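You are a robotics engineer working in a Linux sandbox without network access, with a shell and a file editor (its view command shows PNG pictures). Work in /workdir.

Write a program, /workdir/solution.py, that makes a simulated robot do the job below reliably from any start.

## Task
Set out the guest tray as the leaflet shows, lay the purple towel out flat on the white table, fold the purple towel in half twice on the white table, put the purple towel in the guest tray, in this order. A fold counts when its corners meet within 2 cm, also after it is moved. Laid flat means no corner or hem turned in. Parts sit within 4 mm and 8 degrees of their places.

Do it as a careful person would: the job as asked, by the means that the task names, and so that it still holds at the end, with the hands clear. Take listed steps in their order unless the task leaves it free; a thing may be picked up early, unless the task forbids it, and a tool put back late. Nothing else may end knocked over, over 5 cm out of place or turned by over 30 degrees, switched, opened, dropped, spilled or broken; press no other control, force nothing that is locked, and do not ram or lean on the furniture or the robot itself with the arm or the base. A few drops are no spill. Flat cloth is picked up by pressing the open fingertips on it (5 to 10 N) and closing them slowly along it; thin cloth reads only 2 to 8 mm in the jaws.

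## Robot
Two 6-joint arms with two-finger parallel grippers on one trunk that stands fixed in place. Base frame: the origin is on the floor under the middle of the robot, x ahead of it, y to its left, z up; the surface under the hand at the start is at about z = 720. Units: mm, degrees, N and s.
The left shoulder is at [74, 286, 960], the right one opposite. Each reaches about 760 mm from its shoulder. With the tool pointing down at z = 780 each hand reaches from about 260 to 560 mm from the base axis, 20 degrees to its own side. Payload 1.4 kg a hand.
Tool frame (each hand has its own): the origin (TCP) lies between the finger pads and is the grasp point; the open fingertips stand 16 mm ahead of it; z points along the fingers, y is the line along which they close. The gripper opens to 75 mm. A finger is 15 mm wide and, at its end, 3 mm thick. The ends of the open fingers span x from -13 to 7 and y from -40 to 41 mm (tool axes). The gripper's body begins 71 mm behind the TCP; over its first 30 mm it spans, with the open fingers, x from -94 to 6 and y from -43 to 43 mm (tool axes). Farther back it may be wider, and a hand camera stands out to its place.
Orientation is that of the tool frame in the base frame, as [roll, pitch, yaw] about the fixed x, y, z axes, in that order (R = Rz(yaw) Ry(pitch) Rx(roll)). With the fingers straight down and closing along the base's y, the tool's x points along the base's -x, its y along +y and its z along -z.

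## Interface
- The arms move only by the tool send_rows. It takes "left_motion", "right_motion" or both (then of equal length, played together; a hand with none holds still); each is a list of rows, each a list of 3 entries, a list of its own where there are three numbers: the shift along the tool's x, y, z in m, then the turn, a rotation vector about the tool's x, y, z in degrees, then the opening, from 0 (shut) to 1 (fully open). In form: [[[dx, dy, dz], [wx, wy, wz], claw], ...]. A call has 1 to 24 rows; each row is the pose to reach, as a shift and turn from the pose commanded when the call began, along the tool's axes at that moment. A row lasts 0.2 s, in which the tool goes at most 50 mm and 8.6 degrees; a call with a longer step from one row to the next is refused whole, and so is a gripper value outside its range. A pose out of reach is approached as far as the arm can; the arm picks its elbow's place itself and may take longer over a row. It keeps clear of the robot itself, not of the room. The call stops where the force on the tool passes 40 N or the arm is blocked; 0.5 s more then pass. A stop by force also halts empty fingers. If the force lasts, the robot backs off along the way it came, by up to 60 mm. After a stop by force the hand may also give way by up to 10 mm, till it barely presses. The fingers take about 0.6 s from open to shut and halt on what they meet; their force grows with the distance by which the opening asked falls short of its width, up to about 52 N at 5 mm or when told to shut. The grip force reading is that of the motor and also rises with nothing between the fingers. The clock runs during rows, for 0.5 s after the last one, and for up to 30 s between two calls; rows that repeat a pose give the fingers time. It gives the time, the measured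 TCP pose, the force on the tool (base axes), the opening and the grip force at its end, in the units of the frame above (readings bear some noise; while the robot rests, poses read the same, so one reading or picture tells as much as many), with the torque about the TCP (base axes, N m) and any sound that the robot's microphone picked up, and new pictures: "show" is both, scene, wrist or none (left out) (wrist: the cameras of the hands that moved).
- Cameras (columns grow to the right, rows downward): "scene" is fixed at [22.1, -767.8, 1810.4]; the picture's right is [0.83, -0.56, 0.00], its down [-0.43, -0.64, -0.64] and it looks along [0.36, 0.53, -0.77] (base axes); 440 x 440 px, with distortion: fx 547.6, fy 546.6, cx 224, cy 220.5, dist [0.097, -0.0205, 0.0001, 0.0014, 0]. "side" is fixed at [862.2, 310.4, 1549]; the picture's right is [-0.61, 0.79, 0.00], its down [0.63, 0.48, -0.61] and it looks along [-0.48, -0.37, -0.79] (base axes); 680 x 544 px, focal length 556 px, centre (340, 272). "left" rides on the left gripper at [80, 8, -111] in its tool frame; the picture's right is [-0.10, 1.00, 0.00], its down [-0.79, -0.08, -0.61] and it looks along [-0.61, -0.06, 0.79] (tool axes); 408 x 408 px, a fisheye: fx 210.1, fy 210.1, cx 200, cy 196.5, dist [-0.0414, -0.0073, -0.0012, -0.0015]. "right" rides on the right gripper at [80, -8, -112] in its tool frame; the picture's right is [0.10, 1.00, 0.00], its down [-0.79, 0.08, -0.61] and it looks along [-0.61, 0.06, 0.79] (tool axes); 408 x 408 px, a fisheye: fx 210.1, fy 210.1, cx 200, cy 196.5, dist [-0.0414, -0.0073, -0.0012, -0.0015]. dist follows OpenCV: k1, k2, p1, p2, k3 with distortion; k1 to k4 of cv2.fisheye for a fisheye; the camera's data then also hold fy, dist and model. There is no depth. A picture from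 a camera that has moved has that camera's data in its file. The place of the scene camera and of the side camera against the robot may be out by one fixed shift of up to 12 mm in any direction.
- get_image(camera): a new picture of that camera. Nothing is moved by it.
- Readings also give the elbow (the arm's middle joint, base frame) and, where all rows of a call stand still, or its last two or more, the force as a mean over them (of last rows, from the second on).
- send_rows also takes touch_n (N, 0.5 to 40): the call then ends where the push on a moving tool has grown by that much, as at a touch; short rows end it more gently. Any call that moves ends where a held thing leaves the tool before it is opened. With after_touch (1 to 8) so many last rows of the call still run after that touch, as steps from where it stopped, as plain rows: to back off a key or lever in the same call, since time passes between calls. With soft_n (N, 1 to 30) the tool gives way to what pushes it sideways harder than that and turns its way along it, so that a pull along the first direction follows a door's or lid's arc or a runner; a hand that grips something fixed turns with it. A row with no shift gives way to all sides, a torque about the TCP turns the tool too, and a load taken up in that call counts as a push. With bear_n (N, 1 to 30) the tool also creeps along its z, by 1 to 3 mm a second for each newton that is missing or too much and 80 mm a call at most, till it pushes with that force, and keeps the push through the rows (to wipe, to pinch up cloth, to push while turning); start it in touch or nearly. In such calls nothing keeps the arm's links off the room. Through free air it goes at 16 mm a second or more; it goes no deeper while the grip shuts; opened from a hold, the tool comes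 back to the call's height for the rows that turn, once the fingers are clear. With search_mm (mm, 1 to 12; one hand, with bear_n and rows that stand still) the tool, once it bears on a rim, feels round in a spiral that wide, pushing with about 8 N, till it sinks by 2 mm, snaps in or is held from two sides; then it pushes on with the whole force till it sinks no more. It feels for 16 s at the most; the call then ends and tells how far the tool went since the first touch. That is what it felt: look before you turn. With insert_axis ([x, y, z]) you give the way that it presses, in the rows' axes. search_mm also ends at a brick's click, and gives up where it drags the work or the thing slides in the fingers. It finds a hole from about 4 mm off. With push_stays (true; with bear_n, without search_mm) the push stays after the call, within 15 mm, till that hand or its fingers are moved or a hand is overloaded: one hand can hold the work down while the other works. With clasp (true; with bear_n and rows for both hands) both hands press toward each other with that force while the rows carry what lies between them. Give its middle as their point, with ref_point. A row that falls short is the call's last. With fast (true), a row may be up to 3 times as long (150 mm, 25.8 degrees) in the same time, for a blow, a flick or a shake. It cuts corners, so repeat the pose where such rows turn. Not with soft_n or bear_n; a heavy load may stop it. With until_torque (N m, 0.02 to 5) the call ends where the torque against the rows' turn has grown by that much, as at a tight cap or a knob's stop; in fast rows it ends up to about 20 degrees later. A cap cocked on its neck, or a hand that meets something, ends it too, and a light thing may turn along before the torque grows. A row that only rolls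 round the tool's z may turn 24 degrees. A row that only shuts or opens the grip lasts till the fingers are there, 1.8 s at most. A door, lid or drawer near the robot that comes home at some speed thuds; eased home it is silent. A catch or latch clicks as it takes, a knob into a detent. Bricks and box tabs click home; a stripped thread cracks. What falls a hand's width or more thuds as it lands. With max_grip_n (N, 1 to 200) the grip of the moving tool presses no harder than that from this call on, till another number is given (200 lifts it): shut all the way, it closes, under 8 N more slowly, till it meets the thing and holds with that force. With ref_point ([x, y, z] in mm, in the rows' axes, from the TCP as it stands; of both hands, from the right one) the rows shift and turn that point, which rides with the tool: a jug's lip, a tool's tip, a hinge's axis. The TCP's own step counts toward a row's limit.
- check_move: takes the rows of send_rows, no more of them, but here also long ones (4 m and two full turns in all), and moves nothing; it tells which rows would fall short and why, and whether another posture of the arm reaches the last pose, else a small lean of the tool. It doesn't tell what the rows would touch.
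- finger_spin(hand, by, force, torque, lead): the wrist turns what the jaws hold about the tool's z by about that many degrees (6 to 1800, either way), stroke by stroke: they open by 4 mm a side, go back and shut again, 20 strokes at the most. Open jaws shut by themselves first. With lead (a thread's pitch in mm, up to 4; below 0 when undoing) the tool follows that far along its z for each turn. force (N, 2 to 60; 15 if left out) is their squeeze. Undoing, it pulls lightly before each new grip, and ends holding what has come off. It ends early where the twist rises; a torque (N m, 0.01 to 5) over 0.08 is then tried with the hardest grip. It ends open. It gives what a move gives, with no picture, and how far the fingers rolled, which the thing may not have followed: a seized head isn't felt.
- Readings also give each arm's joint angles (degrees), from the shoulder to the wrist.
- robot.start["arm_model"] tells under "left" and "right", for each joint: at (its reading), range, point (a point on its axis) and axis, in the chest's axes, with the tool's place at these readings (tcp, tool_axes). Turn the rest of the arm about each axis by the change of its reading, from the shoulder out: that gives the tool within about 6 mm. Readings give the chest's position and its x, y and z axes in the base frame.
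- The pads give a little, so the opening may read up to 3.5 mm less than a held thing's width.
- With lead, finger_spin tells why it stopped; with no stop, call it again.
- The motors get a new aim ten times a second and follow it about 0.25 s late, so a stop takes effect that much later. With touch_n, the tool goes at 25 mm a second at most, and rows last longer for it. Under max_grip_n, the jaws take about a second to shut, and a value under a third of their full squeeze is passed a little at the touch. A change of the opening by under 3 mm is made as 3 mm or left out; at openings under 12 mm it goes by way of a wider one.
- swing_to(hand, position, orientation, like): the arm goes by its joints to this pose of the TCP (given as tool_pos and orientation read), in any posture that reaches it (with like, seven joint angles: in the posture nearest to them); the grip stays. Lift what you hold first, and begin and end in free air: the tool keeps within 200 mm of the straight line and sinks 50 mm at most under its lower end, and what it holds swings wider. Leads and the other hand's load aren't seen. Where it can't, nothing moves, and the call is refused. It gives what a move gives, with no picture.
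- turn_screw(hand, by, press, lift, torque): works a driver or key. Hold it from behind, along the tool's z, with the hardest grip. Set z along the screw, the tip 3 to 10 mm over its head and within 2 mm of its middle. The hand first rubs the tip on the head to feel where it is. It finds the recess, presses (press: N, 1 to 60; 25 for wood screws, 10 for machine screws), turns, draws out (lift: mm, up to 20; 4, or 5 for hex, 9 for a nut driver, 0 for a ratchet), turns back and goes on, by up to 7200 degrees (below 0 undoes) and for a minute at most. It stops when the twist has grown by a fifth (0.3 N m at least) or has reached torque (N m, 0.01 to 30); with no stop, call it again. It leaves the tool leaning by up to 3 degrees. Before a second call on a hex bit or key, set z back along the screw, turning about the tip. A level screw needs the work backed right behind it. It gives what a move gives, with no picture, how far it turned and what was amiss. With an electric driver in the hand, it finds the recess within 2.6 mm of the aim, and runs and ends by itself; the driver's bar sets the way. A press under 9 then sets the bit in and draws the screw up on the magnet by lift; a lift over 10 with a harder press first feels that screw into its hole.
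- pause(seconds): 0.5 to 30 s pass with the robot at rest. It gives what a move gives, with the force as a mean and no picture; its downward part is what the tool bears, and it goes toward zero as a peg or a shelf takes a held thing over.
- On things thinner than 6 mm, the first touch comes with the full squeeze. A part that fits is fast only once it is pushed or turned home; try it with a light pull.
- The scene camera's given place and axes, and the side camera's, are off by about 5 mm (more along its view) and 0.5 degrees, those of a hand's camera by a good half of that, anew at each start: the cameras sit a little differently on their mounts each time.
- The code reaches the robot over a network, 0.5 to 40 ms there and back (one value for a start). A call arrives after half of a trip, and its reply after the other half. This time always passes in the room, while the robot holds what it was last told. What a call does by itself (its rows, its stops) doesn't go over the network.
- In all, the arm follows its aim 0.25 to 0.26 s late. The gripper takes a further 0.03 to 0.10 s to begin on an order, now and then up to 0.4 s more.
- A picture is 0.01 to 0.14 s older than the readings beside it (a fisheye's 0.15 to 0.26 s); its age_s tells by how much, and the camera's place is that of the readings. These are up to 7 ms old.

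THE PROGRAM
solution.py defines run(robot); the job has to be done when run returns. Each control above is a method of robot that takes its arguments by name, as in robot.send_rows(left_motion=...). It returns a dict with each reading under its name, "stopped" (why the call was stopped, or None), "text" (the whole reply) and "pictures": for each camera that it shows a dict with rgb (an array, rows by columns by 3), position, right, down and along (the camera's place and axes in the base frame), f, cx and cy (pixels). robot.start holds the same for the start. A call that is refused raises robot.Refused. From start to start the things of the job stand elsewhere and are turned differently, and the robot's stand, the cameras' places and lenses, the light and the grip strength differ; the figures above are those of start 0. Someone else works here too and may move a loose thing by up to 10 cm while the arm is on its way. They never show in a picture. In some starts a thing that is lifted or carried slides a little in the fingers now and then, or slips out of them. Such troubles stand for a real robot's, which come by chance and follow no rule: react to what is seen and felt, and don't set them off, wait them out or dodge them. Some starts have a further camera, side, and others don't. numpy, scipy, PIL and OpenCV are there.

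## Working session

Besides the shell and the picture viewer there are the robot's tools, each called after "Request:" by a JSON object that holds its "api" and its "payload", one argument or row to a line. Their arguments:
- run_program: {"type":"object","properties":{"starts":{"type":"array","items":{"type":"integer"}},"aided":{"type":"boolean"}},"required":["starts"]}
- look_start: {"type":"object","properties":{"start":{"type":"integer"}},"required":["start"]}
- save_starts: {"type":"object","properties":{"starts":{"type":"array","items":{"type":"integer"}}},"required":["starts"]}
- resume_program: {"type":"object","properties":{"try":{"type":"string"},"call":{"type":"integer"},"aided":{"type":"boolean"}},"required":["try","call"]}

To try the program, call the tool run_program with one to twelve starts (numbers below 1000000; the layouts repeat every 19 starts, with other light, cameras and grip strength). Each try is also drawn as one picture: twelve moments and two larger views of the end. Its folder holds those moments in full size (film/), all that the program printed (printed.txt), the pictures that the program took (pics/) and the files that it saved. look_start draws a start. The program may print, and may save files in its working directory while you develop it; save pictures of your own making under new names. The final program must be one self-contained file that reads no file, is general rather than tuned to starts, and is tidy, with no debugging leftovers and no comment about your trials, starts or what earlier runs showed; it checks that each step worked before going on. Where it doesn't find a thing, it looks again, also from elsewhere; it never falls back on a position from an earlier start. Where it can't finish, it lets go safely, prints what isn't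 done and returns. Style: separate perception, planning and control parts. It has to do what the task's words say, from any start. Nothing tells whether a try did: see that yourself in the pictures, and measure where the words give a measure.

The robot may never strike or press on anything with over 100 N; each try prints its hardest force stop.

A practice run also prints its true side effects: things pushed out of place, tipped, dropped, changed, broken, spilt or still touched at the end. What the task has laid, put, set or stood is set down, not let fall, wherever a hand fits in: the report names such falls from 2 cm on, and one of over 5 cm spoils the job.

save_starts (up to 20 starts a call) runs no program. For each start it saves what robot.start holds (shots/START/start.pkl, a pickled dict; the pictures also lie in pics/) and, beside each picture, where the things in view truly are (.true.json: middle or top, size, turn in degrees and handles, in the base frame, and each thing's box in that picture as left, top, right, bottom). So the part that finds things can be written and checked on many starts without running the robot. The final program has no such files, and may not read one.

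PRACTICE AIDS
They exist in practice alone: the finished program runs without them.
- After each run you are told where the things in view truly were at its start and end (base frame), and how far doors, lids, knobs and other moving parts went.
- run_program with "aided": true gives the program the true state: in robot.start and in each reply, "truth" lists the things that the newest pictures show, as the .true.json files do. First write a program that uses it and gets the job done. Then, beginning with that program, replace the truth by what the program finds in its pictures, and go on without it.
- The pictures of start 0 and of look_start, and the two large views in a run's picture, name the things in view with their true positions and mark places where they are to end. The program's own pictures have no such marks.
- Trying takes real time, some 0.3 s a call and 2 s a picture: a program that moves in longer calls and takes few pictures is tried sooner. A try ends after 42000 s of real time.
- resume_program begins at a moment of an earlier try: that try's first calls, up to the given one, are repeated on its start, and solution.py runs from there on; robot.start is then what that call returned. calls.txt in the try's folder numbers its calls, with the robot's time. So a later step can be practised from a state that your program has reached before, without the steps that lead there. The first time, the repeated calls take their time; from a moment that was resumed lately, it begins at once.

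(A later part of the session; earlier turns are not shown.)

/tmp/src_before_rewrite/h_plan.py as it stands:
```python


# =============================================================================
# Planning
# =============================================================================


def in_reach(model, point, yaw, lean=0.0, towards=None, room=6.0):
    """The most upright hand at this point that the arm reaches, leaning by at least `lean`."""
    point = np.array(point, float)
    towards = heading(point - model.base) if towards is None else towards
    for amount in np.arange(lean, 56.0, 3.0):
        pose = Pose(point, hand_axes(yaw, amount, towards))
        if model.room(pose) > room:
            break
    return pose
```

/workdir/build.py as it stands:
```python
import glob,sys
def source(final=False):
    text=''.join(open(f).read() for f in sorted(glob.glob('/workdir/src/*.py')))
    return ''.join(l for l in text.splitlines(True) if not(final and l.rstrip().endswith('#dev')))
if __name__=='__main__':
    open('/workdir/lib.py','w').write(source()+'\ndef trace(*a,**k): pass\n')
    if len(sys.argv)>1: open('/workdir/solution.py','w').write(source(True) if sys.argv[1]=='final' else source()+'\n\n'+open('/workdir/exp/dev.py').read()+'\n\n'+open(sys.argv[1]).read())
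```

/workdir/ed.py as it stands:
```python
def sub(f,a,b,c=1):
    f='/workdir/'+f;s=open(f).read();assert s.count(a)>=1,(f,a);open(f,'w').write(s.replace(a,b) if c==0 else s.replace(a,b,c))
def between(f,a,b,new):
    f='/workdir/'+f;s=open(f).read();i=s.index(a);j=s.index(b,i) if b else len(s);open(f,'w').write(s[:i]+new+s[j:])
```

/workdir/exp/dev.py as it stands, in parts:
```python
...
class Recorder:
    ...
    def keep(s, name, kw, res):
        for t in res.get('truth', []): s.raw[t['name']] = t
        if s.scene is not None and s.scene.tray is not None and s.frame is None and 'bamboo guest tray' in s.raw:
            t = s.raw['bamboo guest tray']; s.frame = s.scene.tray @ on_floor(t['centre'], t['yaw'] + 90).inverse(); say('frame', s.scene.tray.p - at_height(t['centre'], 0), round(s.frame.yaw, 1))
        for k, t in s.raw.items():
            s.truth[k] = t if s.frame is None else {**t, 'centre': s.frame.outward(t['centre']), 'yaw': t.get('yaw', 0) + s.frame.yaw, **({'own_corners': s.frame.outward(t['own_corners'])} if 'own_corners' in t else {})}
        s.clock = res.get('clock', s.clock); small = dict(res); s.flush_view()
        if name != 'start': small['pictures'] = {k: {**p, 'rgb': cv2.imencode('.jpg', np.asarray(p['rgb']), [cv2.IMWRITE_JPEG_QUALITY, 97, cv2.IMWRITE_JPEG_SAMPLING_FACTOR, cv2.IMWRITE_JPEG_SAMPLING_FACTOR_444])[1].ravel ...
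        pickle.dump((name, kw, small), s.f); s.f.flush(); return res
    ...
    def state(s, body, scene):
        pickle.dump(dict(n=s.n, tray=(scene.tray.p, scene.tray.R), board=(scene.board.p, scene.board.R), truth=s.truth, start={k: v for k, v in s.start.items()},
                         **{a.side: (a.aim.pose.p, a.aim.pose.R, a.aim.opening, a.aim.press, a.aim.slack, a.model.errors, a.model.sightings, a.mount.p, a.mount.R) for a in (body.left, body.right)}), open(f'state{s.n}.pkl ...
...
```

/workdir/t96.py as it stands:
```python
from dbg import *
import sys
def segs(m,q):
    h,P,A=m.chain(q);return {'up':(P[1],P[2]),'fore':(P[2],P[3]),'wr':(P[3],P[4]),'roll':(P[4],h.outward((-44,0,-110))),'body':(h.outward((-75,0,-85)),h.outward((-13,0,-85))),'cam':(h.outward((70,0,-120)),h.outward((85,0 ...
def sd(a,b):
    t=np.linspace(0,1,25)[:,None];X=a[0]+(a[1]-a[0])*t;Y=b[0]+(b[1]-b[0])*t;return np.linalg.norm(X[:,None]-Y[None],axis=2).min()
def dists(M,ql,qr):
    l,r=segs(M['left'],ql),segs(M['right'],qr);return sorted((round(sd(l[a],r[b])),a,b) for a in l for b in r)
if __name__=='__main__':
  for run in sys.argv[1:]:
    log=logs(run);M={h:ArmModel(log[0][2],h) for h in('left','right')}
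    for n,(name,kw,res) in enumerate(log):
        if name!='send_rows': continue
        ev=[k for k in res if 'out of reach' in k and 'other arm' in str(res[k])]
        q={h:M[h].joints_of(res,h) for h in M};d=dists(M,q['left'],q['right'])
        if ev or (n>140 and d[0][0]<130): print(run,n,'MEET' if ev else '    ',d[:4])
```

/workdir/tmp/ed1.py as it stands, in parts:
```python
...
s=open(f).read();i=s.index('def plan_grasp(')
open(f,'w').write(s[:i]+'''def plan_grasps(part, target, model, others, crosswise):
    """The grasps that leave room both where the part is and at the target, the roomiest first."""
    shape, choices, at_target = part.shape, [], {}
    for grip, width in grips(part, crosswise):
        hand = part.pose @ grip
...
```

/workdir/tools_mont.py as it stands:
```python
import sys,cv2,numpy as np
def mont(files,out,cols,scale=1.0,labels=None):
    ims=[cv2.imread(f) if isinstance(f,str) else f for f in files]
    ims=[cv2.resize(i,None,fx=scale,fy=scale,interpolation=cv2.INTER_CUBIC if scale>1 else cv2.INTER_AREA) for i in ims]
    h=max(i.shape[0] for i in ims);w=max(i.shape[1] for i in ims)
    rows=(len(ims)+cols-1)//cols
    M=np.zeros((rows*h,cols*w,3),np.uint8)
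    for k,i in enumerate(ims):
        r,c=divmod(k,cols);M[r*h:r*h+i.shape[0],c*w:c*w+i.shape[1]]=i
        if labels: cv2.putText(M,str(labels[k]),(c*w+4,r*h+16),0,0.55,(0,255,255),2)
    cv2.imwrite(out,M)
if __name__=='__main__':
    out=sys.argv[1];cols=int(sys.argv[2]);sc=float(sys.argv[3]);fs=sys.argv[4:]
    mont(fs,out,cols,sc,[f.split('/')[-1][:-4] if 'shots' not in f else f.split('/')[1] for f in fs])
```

```bash
cd /workdir && cat src/i0_part_plan.py src/h_plan.py && cat dbg.py
```

```text
# =============================================================================
# Planning: the parts
# =============================================================================

MOST_LEAN = 62.0
EASING_OPENING = 36.0


def hand_points(opening):
    """Points over the fingers, the gripper's body and its camera, in the tool frame."""
    points = []
    for z in np.arange(FINGERTIP, -66.0, -6.0):
        back = min(np.interp(-z, -FINGER_Z, FINGER_BACK_X), -12.0)
        thick = max(np.interp(-z, -FINGER_Z, FINGER_OUTER_Y), 3.0)
        points += [(x, side * (opening / 2 + y), z) for x in np.linspace(back, FINGER_FRONT_X - 2, 3 + int(-back / 14))
                   for y in (0, thick) for side in (1, -1)]
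    points += [(x, y, -71) for x in np.linspace(-94, 10, 8) for y in np.linspace(-50, 50, 7)]
    points += [(x, y, -94) for x in np.linspace(30, 105, 6) for y in np.linspace(-30, 30, 5)]
    points += [(-94, y, z) for y in np.linspace(-45, 45, 5) for z in np.arange(-91, -200, -20)]
    points += [(x, y, -160) for x in (-40, 20, 105) for y in (-50, 0, 50)]
    return np.array(points, float)


def clear_of_trunk(hand):
    """How far the gripper keeps in front of the robot's trunk, with room to turn."""
    points = hand.outward([(x, y, z) for x in (-94, 105) for y in (-42, 42) for z in (-90, -200)])
    return np.maximum(points[:, 0] - 178, np.abs(points[:, 1]) - 470).min()


def clear_of_pedestal(hand):
    """How far the gripper keeps off the block that the trunk stands on."""
    x, y, z = hand.outward([(x, y, z) for x in (-76, 8) for y in (-59, 59) for z in (-71, -110)]
                           + [(x, 0, z) for x in (50, 85) for z in (-105, -140)] + [(0, -40, 10), (0, 40, 10)]).T
    return np.max([x - 170, np.abs(y) - 470, z - 875], axis=0).min()


def swing_of(model, hand):
    """The hand's yaw, counted through the middle of the range of its wrist."""
    outward = heading(hand.p - model.base)
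    return outward + wrap(heading(hand.R[:, 1]) - 90 - outward)


def way_between(model, start, goal):
    """Poses from start to goal that turn the hand the way that its wrist can, and keep it clear of the trunk."""
    swing = swing_of(model, goal) - swing_of(model, start)
    unswung = Pose(goal.p, turn(UP * -swing) @ goal.R)
    count = 1 + int(max(abs(swing) / 20, norm(start.step_to(unswung)[3:]) / 20, norm(goal.p - start.p) / 60))
    poses = [start.blend(unswung, k / count).nudged(np.r_[0, 0, 0, UP * swing * k / count]) for k in range(1, count)]
    return [pose.shifted(vec(max(-clear_of_trunk(pose), 0), 0, 0)) for pose in poses] + [goal]


class Surroundings:
    """What the right hand and its load have to keep clear of. The leaflet leans behind the board and these points."""

    def __init__(self, scene, parts, before_leaflet=()):
        self.board, self.tray, self.bay_taken = scene.board, scene.tray, scene.bay_taken
        self.leaflet_x = max([BOARD_HALF[0] + 15] + [self.board.inward(point)[0] for point in before_leaflet])
        self.things = standing_solids(scene.tray, parts)
        self.solids = self.things + [
            (scene.board.shifted(UP * (TABLE - 100)), Solid(BOARD_HALF + 500, 0.0, 100.0)),
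            (scene.board.shifted(UP * TABLE), Solid(BOARD_HALF, 0.0, BOARD - TABLE)),
            (scene.tray.shifted(UP * BOARD), Solid(TRAY_HALF, 0.0, TRAY_FLOOR - BOARD))]
        self.solids += [(scene.tray @ on_floor(ring, z=TRAY_FLOOR), Solid((radius, radius), radius, 14.0))
                        for ring, radius in [(ring, 19.4) for ring in BOTTLE_RINGS] + [(JAR_RING, 28.2)]]
        self.solids.append((scene.tray @ on_floor(DISH_FRAME, z=TRAY_FLOOR), Solid(DISH_FRAME_HALF, 0.0, 4.0)))

    def distance(self, points):
        return min(solid.distance(pose.inward(points)).min() for pose, solid in self.solids)

    def gap(self, points):
        """The least distance of these points from the things and from the leaflet."""
        x, _, z = self.board.inward(points).T
        return min((self.leaflet_x + 0.5 * np.maximum(z - TABLE, 70) - x).min(), self.distance(points))

    def way_over(self, model, points, start, goal, margin):
        """Poses that take these points on the hand up, across at the least height that clears all, and down."""
        way = [at_level(pose, 0.0) for pose in [start] + way_between(model, start, goal)]
        swept = np.vstack([a.blend(b, share).outward(points) for a, b in zip(way, way[1:]) for share in np.linspace(0, 1, 6)])
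        z = min(start.p[2], goal.p[2])
        while z < 930 and self.distance(swept + UP * z) < margin:
            z += 5
        across = [at_level(pose, z) for pose in way]
        return [at_level(start, max(z, start.p[2]))] + across[1:-1] + [at_level(goal, max(z, goal.p[2])), goal]

    def free_spots(self, part):
        """Places away from where it is now where a part can be set aside, the roomiest first."""
        def crowding(spot):
            room = min(solid.distance(pose.inward(spot.p + UP * 12)) for pose, solid in self.things)
            return abs(spot.p[0] - 380) / 20 - min(room, 100.0) + max(100 - norm(spot.p - part.pose.p), 0) * upright

        upright = tilt_of(part.pose) < 40
        spots = [self.board @ on_floor((x, y), z=BOARD) for x in range(-90, 130, 20) for y in range(-200, -110, 20)]
        if not self.bay_taken:
            spots += [self.tray @ on_floor((x, y), z=TRAY_FLOOR) for x in range(-70, 90, 35) for y in (35, 70)]
        if part.hue is not None:
            spots += [self.board @ on_floor((x, -305), z=TABLE) for x in range(-70, 90, 35)]
        return sorted(spots, key=crowding)[:9:3]

    def lying_spots(self, part, shoulder):
        """Poses to lay a toppled part down in, its top toward the shoulder: from there the hand can stand it up."""
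        lying = Pose(vec(-part.shape.height / 2, 0, part.shape.half[0]), turn([0, 90, 0]))
        spots = [Pose(spot.p) @ on_floor((0, 0), heading(shoulder - spot.p) + askew) @ lying
                 for spot in self.free_spots(part)[:2] for askew in (0, 35, -35, 70, -70)]
        return [spot for spot in spots if tilt_of(part.pose) > 40 and norm(spot.R[:, 2] - part.pose.R[:, 2]) + norm(spot.p - part.pose.p) / 100 > 0.5]


@dataclass
class Grasp:
    """How the hand takes a part, in the part's frame, how wide it is there, with which opening, and where the part is to be set."""

    grip: Pose
    width: float
    opening: float
    target: Pose


def handling_cost(model, hand, gap):
    """What speaks against a pose of the hand that leaves this gap; infinite if it is ruled out."""
    if gap < 1.5 or clear_of_pedestal(hand) < -10 or lean_of(hand) > MOST_LEAN:
        return math.inf
    room = min(model.room(hand), model.room(hand.shifted(UP * 80)))
    if room < 3:
        return math.inf
    askew = abs(swing_of(model, hand) - heading(hand.p - model.base))
    return 60 / (gap + 0.5) + 25 / room + askew / 60 + lean_of(hand) / 8 + max(8 - clear_of_pedestal(hand), 0) / 2


def spins(part, target, held, model, others):
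    """(cost, pose) of the ways to turn a part that is held like this when it is set on the target, the best first."""
    points, choices = hand_points(release_opening(part)), []
    for spin in np.arange(0.0, 360.0, 15.0 if part.shape.round else 180.0):
        pose = target @ on_floor((0, 0), spin)
        hand = pose @ held.inverse()
        if abs(hand.R[2, 1]) < 0.25:
            choices.append((handling_cost(model, hand, min(others.gap(hand.outward(points)), 14.0)), pose))
    return sorted((choice for choice in choices if choice[0] < math.inf), key=lambda choice: choice[0])


def easing_strokes(model, seat):
    """Hand poses over the dish, in it, and pushing it a little beyond its seat to each side; the fingers' backs slope."""
    places = [(0, 0, 45)] + [(x, y, 10.5) for x, y in ((0, 0), (21, 0), (-21, 0), (0, 0), (0, -25), (0, 23), (0, 0))]
    return [tips_level_at(model, seat.outward(place), seat.yaw - 90) for place in places]


def release_opening(part):
    return min(part.shape.grip_width + 13.0, FULL_OPENING)


def grips(part, crosswise):
    """(grip, width) of the ways to take a part; with `crosswise` also those that won't do at its seat.

    A hold is a point so far up from the shape's grip that lies so far ahead of the TCP.
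    """
    shape, tilt = part.shape, tilt_of(part.pose)
    leans = (0, 8, -8, 16, -16, 24, -24, 32) if tilt < 12 else (0, 15, -15, 30, -30, 45, -45, 60, -60, 75, -75, 90, -90, 105, -105)
    if shape.height < 50:
        holds = [(-9, 9)]
    else:
        holds = [(0, 0)] if tilt < 40 else [(0, 0), (0, 9), (-16, 9), (14, 9), (-32, 11), (0, 13)]
    for lean in leans:
        for up, back in holds:
            for yaw in np.arange(0.0, 360.0, 15.0) if shape.round else (90.0, -90.0):
                for end in (0.0, 180.0) if shape is DISH else (0.0,):
                    grip = Pose(shape.grip + UP * up, hand_axes(yaw, lean)) @ Pose(UP * -back)
                    yield on_floor((0, 0), end) @ grip, shape.grip_width
        if crosswise and shape is SOAP:
            yield from [(Pose(shape.grip, hand_axes(yaw, lean)), 2 * shape.half[1]) for yaw in (0.0, 180.0)]


def plan_grasps(part, target, model, others, crosswise):
    """The grasps that leave room both where the part is and at the target, the roomiest first."""
    shape, choices, at_target = part.shape, [], {}
    for grip, width in grips(part, crosswise):
        hand = part.pose @ grip
        kind = tuple(np.round(np.r_[grip.R[2], grip.p[2]], 2)) if shape.round else len(at_target)
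        if abs(hand.R[2, 1]) > 0.2 or lean_of(hand) > MOST_LEAN or at_target.get(kind) == []:
            continue
        openings = [opening + width - shape.grip_width for opening in shape.openings]
        gaps = [min(others.gap(hand.outward(hand_points(opening))), (opening - width) / 2) for opening in openings]
        shut = others.gap(hand.outward(hand_points(width))) if max(gaps) > 1.5 else 0.0
        cost = handling_cost(model, hand, min(max(gaps), 2 * shut))
        if cost < math.inf and kind not in at_target:
            at_target[kind] = spins(part, target, grip.inverse(), model, others)
        if cost < math.inf and at_target[kind]:
            choices.append((cost + at_target[kind][0][0], Grasp(grip, width, openings[int(np.argmax(gaps))], at_target[kind][0][1])))
    return [grasp for _, grasp in sorted(choices, key=lambda choice: choice[0])]


# =============================================================================
# Planning: hand poses
# =============================================================================


def least_lean(model, pose_at, most=50.0):
    """The pose_at(lean) with the least lean that the arm reaches with room to spare, or else the roomiest."""
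    rooms = []
    for lean in np.arange(0.0, most + 1, 5.0):
        rooms.append(model.room(pose_at(lean)))
        if rooms[-1] > 5:
            low, high = max(lean - 5, 0), lean
            while high - low > 1:
                middle = (low + high) / 2
                low, high = (low, middle) if model.room(pose_at(middle)) > 5 else (middle, high)
            return pose_at(high)
    return pose_at(5.0 * np.argmax(rooms))


def lean_of(pose):
    return math.degrees(math.acos(min(-pose.R[2, 2], 1.0)))


def leaning_out(model, point, axes, lean):
    """These axes with the fingers swung away from the arm's shoulder."""
    outward = direction(heading(point - model.base))
    return turn(vec(outward[1], -outward[0], 0) * lean) @ axes


def in_reach(model, point, yaw, lean=0.0):
    """The hand at this point, leaning outward as far as the arm needs."""
    point = np.array(point, float)
    return least_lean(model, lambda more: Pose(point, leaning_out(model, point, hand_axes(yaw, lean), more)))


def on_tips(point, axes):
    return Pose(point - axes[:, 2] * FINGERTIP + UP * 6 * abs(axes[2, 0]), axes)


def tilting(tilt):
    """Raises the finger toward `tilt`, by turning the hand so many degrees as that vector is long."""
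    return turn((tilt[1], -tilt[0], 0))


def tips_at(model, point, yaw, lean=0.0, tilt=(0.0, 0.0)):
    """The hand with its fingertips at this point, leaning outward as far as the arm needs."""
    return least_lean(model, lambda more: on_tips(point, leaning_out(model, point, tilting(tilt) @ hand_axes(yaw, lean), more)))


def tips_level_at(model, point, yaw, lean=0.0, tilt=(0.0, 0.0)):
    """The hand with its fingertips at this point: to reach it, it leans only about the line of closing."""
    sense = 1 if abs(wrap(heading(point - model.base) - yaw)) < 90 else -1
    return least_lean(model, lambda more: on_tips(point, tilting(tilt) @ hand_axes(yaw, lean + sense * more)), 40.0)
from lib import *
import pickle,glob
from tools_mont import mont
np.set_printoptions(precision=1,suppress=True,linewidth=220)
def logs(run):
    f=open(glob.glob(f'/workdir/runs/{run}/log.pkl')[0],'rb');out=[]
    while True:
        try: out.append(pickle.load(f))
        except Exception: return out
        for p in out[-1][2].get('pictures',{}).values():
            if np.ndim(p['rgb'])==1: p['rgb']=cv2.imdecode(p['rgb'],1)
class Done(Exception): pass
class Replay:
    Refused=Done
    def __init__(s,run): s.log=logs(run);s.start=s.log[0][2];s.n=0
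    def __getattr__(s,name):
        def call(**kw):
            s.n+=1
            if s.n>=len(s.log) or s.log[s.n][0]!=name: raise Done(f'{s.n} {name}')
            return s.log[s.n][2]
        return call
def draw(view,points=None,sc=2,col=(0,255,255),im=None,px=None):
    if im is None: im=cv2.resize(np.clip(view.rgb[...,::-1],0,255).astype(np.uint8),None,fx=sc,fy=sc,interpolation=cv2.INTER_CUBIC)
    if points is not None: px=view.project(np.array(points))
    if px is not None:
        for u in px.reshape(-1,2): cv2.circle(im,(int((u[0]+.5)*sc),int((u[1]+.5)*sc)),1,col,-1)
    return im
def views(run):
    """[(n, side, View, true corners, hand pose)] of a run that began with begin()"""
    import os
    fn=f'/workdir/tmp/v_{run}.pkl';log=logs(run)
    rp=Replay(run);body=Body(rp);scene=Scene(body);truth={}
    def tr(res):
        for t in res.get('truth',[]): truth[t['name']]=t
    tr(log[0][2])
    if os.path.exists(fn): saved=pickle.load(open(fn,'rb'))
    else:
        if truth: scene.tray=on_floor(truth['bamboo guest tray']['centre']);scene.board=scene.tray@on_floor(BOARD_MIDDLE)
        for n,(name,kw,res) in enumerate(log[:17]):
            if name=='get_image' and kw['camera'] in('left','right'):
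                rp.n=n-1;scene.sight_tray(getattr(body,kw['camera']))
            elif n and 'clock' in res and 'left_tool_pos' in res: body.take(res)
        saved={a.side:(a.model.errors,a.mount.p,a.mount.R) for a in(body.left,body.right)};pickle.dump(saved,open(fn,'wb'))
    for a in(body.left,body.right): a.model.errors=saved[a.side][0];a.mount=Pose(*saved[a.side][1:])
    out=[]
    for n,(name,kw,res) in enumerate(log):
        tr(res)
        if 'left_joint angles' in res and name!='get_image': body.take(res)
        if n>8 and name=='get_image' and kw['camera'] in('left','right'):
            a=getattr(body,kw['camera']);rp.n=n-1
            out.append((n,a.side,a.picture(),np.array(truth['purple towel']['own_corners']) if truth else None,a.pose))
    return out
def topdown(v,x0,x1,y0,y1,z=724,res=1.0):
    X,Y=np.meshgrid(np.arange(x1,x0,-res),np.arange(y1,y0,-res),indexing='ij');px=v.project(np.stack([X,Y,X*0+z],-1))
    im=np.clip(sample(v.rgb,px),0,255)*(0.3+0.7*v.shows(px))[...,None]
    return np.ascontiguousarray(im[...,::-1].astype(np.uint8)),(lambda p:(int((y1-p[1])/res),int((x1-p[0])/res)))
NAMES={'shampoo bottle':'small shampoo bottle','conditioner bottle':'small conditioner bottle','body wash bottle':'small body wash bottle','lotion bottle':'small lotion bottle','soap dish':'china soap dish','soap':'guest soap','jar':'cotton pad jar','lid':'wooden jar lid'}
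def shots(run,tags=None,names=None):
    """views of a parts run with .tag .name .truth .n .tray"""
    log=logs(run);T=pickle.load(open(f'/workdir/runs/{run}/tags.pkl','rb'));out=[];W=[]
    for n,(tag,name,cp,cR,mp,mR,op,hp,hR,tray,truth) in T.items():
        if (tags and tag not in tags) or (names and name not in names): continue
        v=View(log[n][2]['pictures']['right'],Pose(cp,cR),Pose(mp,mR),op,W);v.tag,v.name,v.truth,v.n,v.tray,v.run=tag,name,truth,n,on_floor(tray),run;out.append(v)
    return out
def true_pose(v,name):
    t=v.truth[NAMES[name]];return on_floor(t['centre'],t['yaw']+90,t['foot_top_z'][0])
def grid(ims,cols):
    ims=ims+[ims[0]*0]*(-len(ims)%cols);return np.vstack([np.hstack(ims[i:i+cols]) for i in range(0,len(ims),cols)])
class Sc:
    def __init__(s,v): s.tray=v.tray;s.board=v.tray@on_floor(BOARD_MIDDLE);s.bay_taken=False
def true_parts(v):
    parts=leaflet_parts()
    for p in parts: p.pose=true_pose(v,p.name)
    return parts
def outline(v,part,pose,im=None,col=(0,255,255),sc=2):
    return draw(v,pose.outward(silhouette(part.shape,pose.inward(v.camera.p),3/210)[0]),sc=sc,im=im,col=col)
def seen(run,tag=None):
    """Views of a whole run, with .n .side .tag .truth .tray .pose (hand)"""
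    log=logs(run);f=open(f'/workdir/runs/{run}/views.pkl','rb');out=[];W={'left':[],'right':[]}
    while True:
        try: d=pickle.load(f)
        except Exception: return out
        if tag and tag not in d['tag']: continue
        v=View(log[d['n']][2]['pictures'][d['side']],Pose(*d['camera']),Pose(*d['mount']),d['opening'],W[d['side']])
        v.n,v.side,v.tag,v.truth,v.tray,v.pose,v.run=d['n'],d['side'],d['tag'],d['truth'],Pose(*d['tray']),Pose(*d['hand']),run;out.append(v)
```

```bash
cd /workdir && python - <<'E'
from ed import *
sub('exp/dev.py',"s.truth[k] = t if s.frame is None else","s.truth[k] = t if s.frame is None or 'centre' not in t else")
sub('exp/dev.py',"start={k: v for k, v in s.start.items()},","start={k: v for k, v in s.start.items() if k != 'pictures'} | {'pictures': {k: {**p, 'rgb': None} for k, p in s.start['pictures'].items()}},")
E
python build.py exp/whole.py && (time NOPARTS=1 python dry.py 0 3 5 7 2 2>&1 | grep -E "=====|CRASH|TROUBLE|LIMIT|STOPPED|DONE|Stopped|failed" | cut -c1-400)
```

```text
===== 0
   LIMIT 71 right [ 49.  71.  43.  39.  82. -41.] [461. 145. 767.]
   LIMIT 73 right [ 47.  71.  42.  36.  81. -42.] [485. 145. 782.]
   LIMIT 140 right [ 47.  70.  42.  50.  72. -44.] [431. 126. 774.]
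#155 t=222 w=29 DONE
===== 3
   LIMIT 12 right [-53.  -2.  98.  80.  90. -53.] [ 182. -519. 1014.]
   LIMIT 75 right [ 40.  68.  42.  52.  81. -49.] [495.  55. 792.]
#158 t=231 w=21 DONE
===== 5
   LIMIT 6 left [47. 54. 43. 76. 92. 84.] [380. -98. 901.]
   LIMIT 89 right [ 42.  69.  42.  50.  81. -48.] [486.  73. 781.]
#169 t=242 w=20 DONE
===== 7
   LIMIT 91 right [ 50.  73.  42.  25.  81. -40.] [484. 193. 782.]
   LIMIT 161 right [ 49.  70.  42.  38.  72. -42.] [444. 176. 790.]
#169 t=242 w=13 DONE
===== 2
   LIMIT 75 right [ 44.  69.  43.  45.  81. -46.] [486.  98. 781.]
#156 t=226 w=12 DONE
real	1m39.874s
user	1m13.547s
sys	0m1.776s
```

```bash
cd /workdir && (time python dry.py 1 2>&1 | grep -E "=====|CRASH|TROUBLE|LIMIT|STOPPED|DONE|Stopped|failed" | cut -c1-300); python build.py final && python -m pyflakes solution.py 2>&1 | head; python -c "import ast;ast.parse(open('/workdir/solution.py').read())"; wc -l solution.py; python build.py exp/whole.py
```

```text
===== 1
   LIMIT 319 right [ 47.  71.  43.  36.  81. -43.] [485. 145. 782.]
#374 t=475 w=69 DONE
python3.13: No module named pyflakes
2482 solution.py
real	1m10.779s
user	1m8.493s
sys	0m0.922s
```

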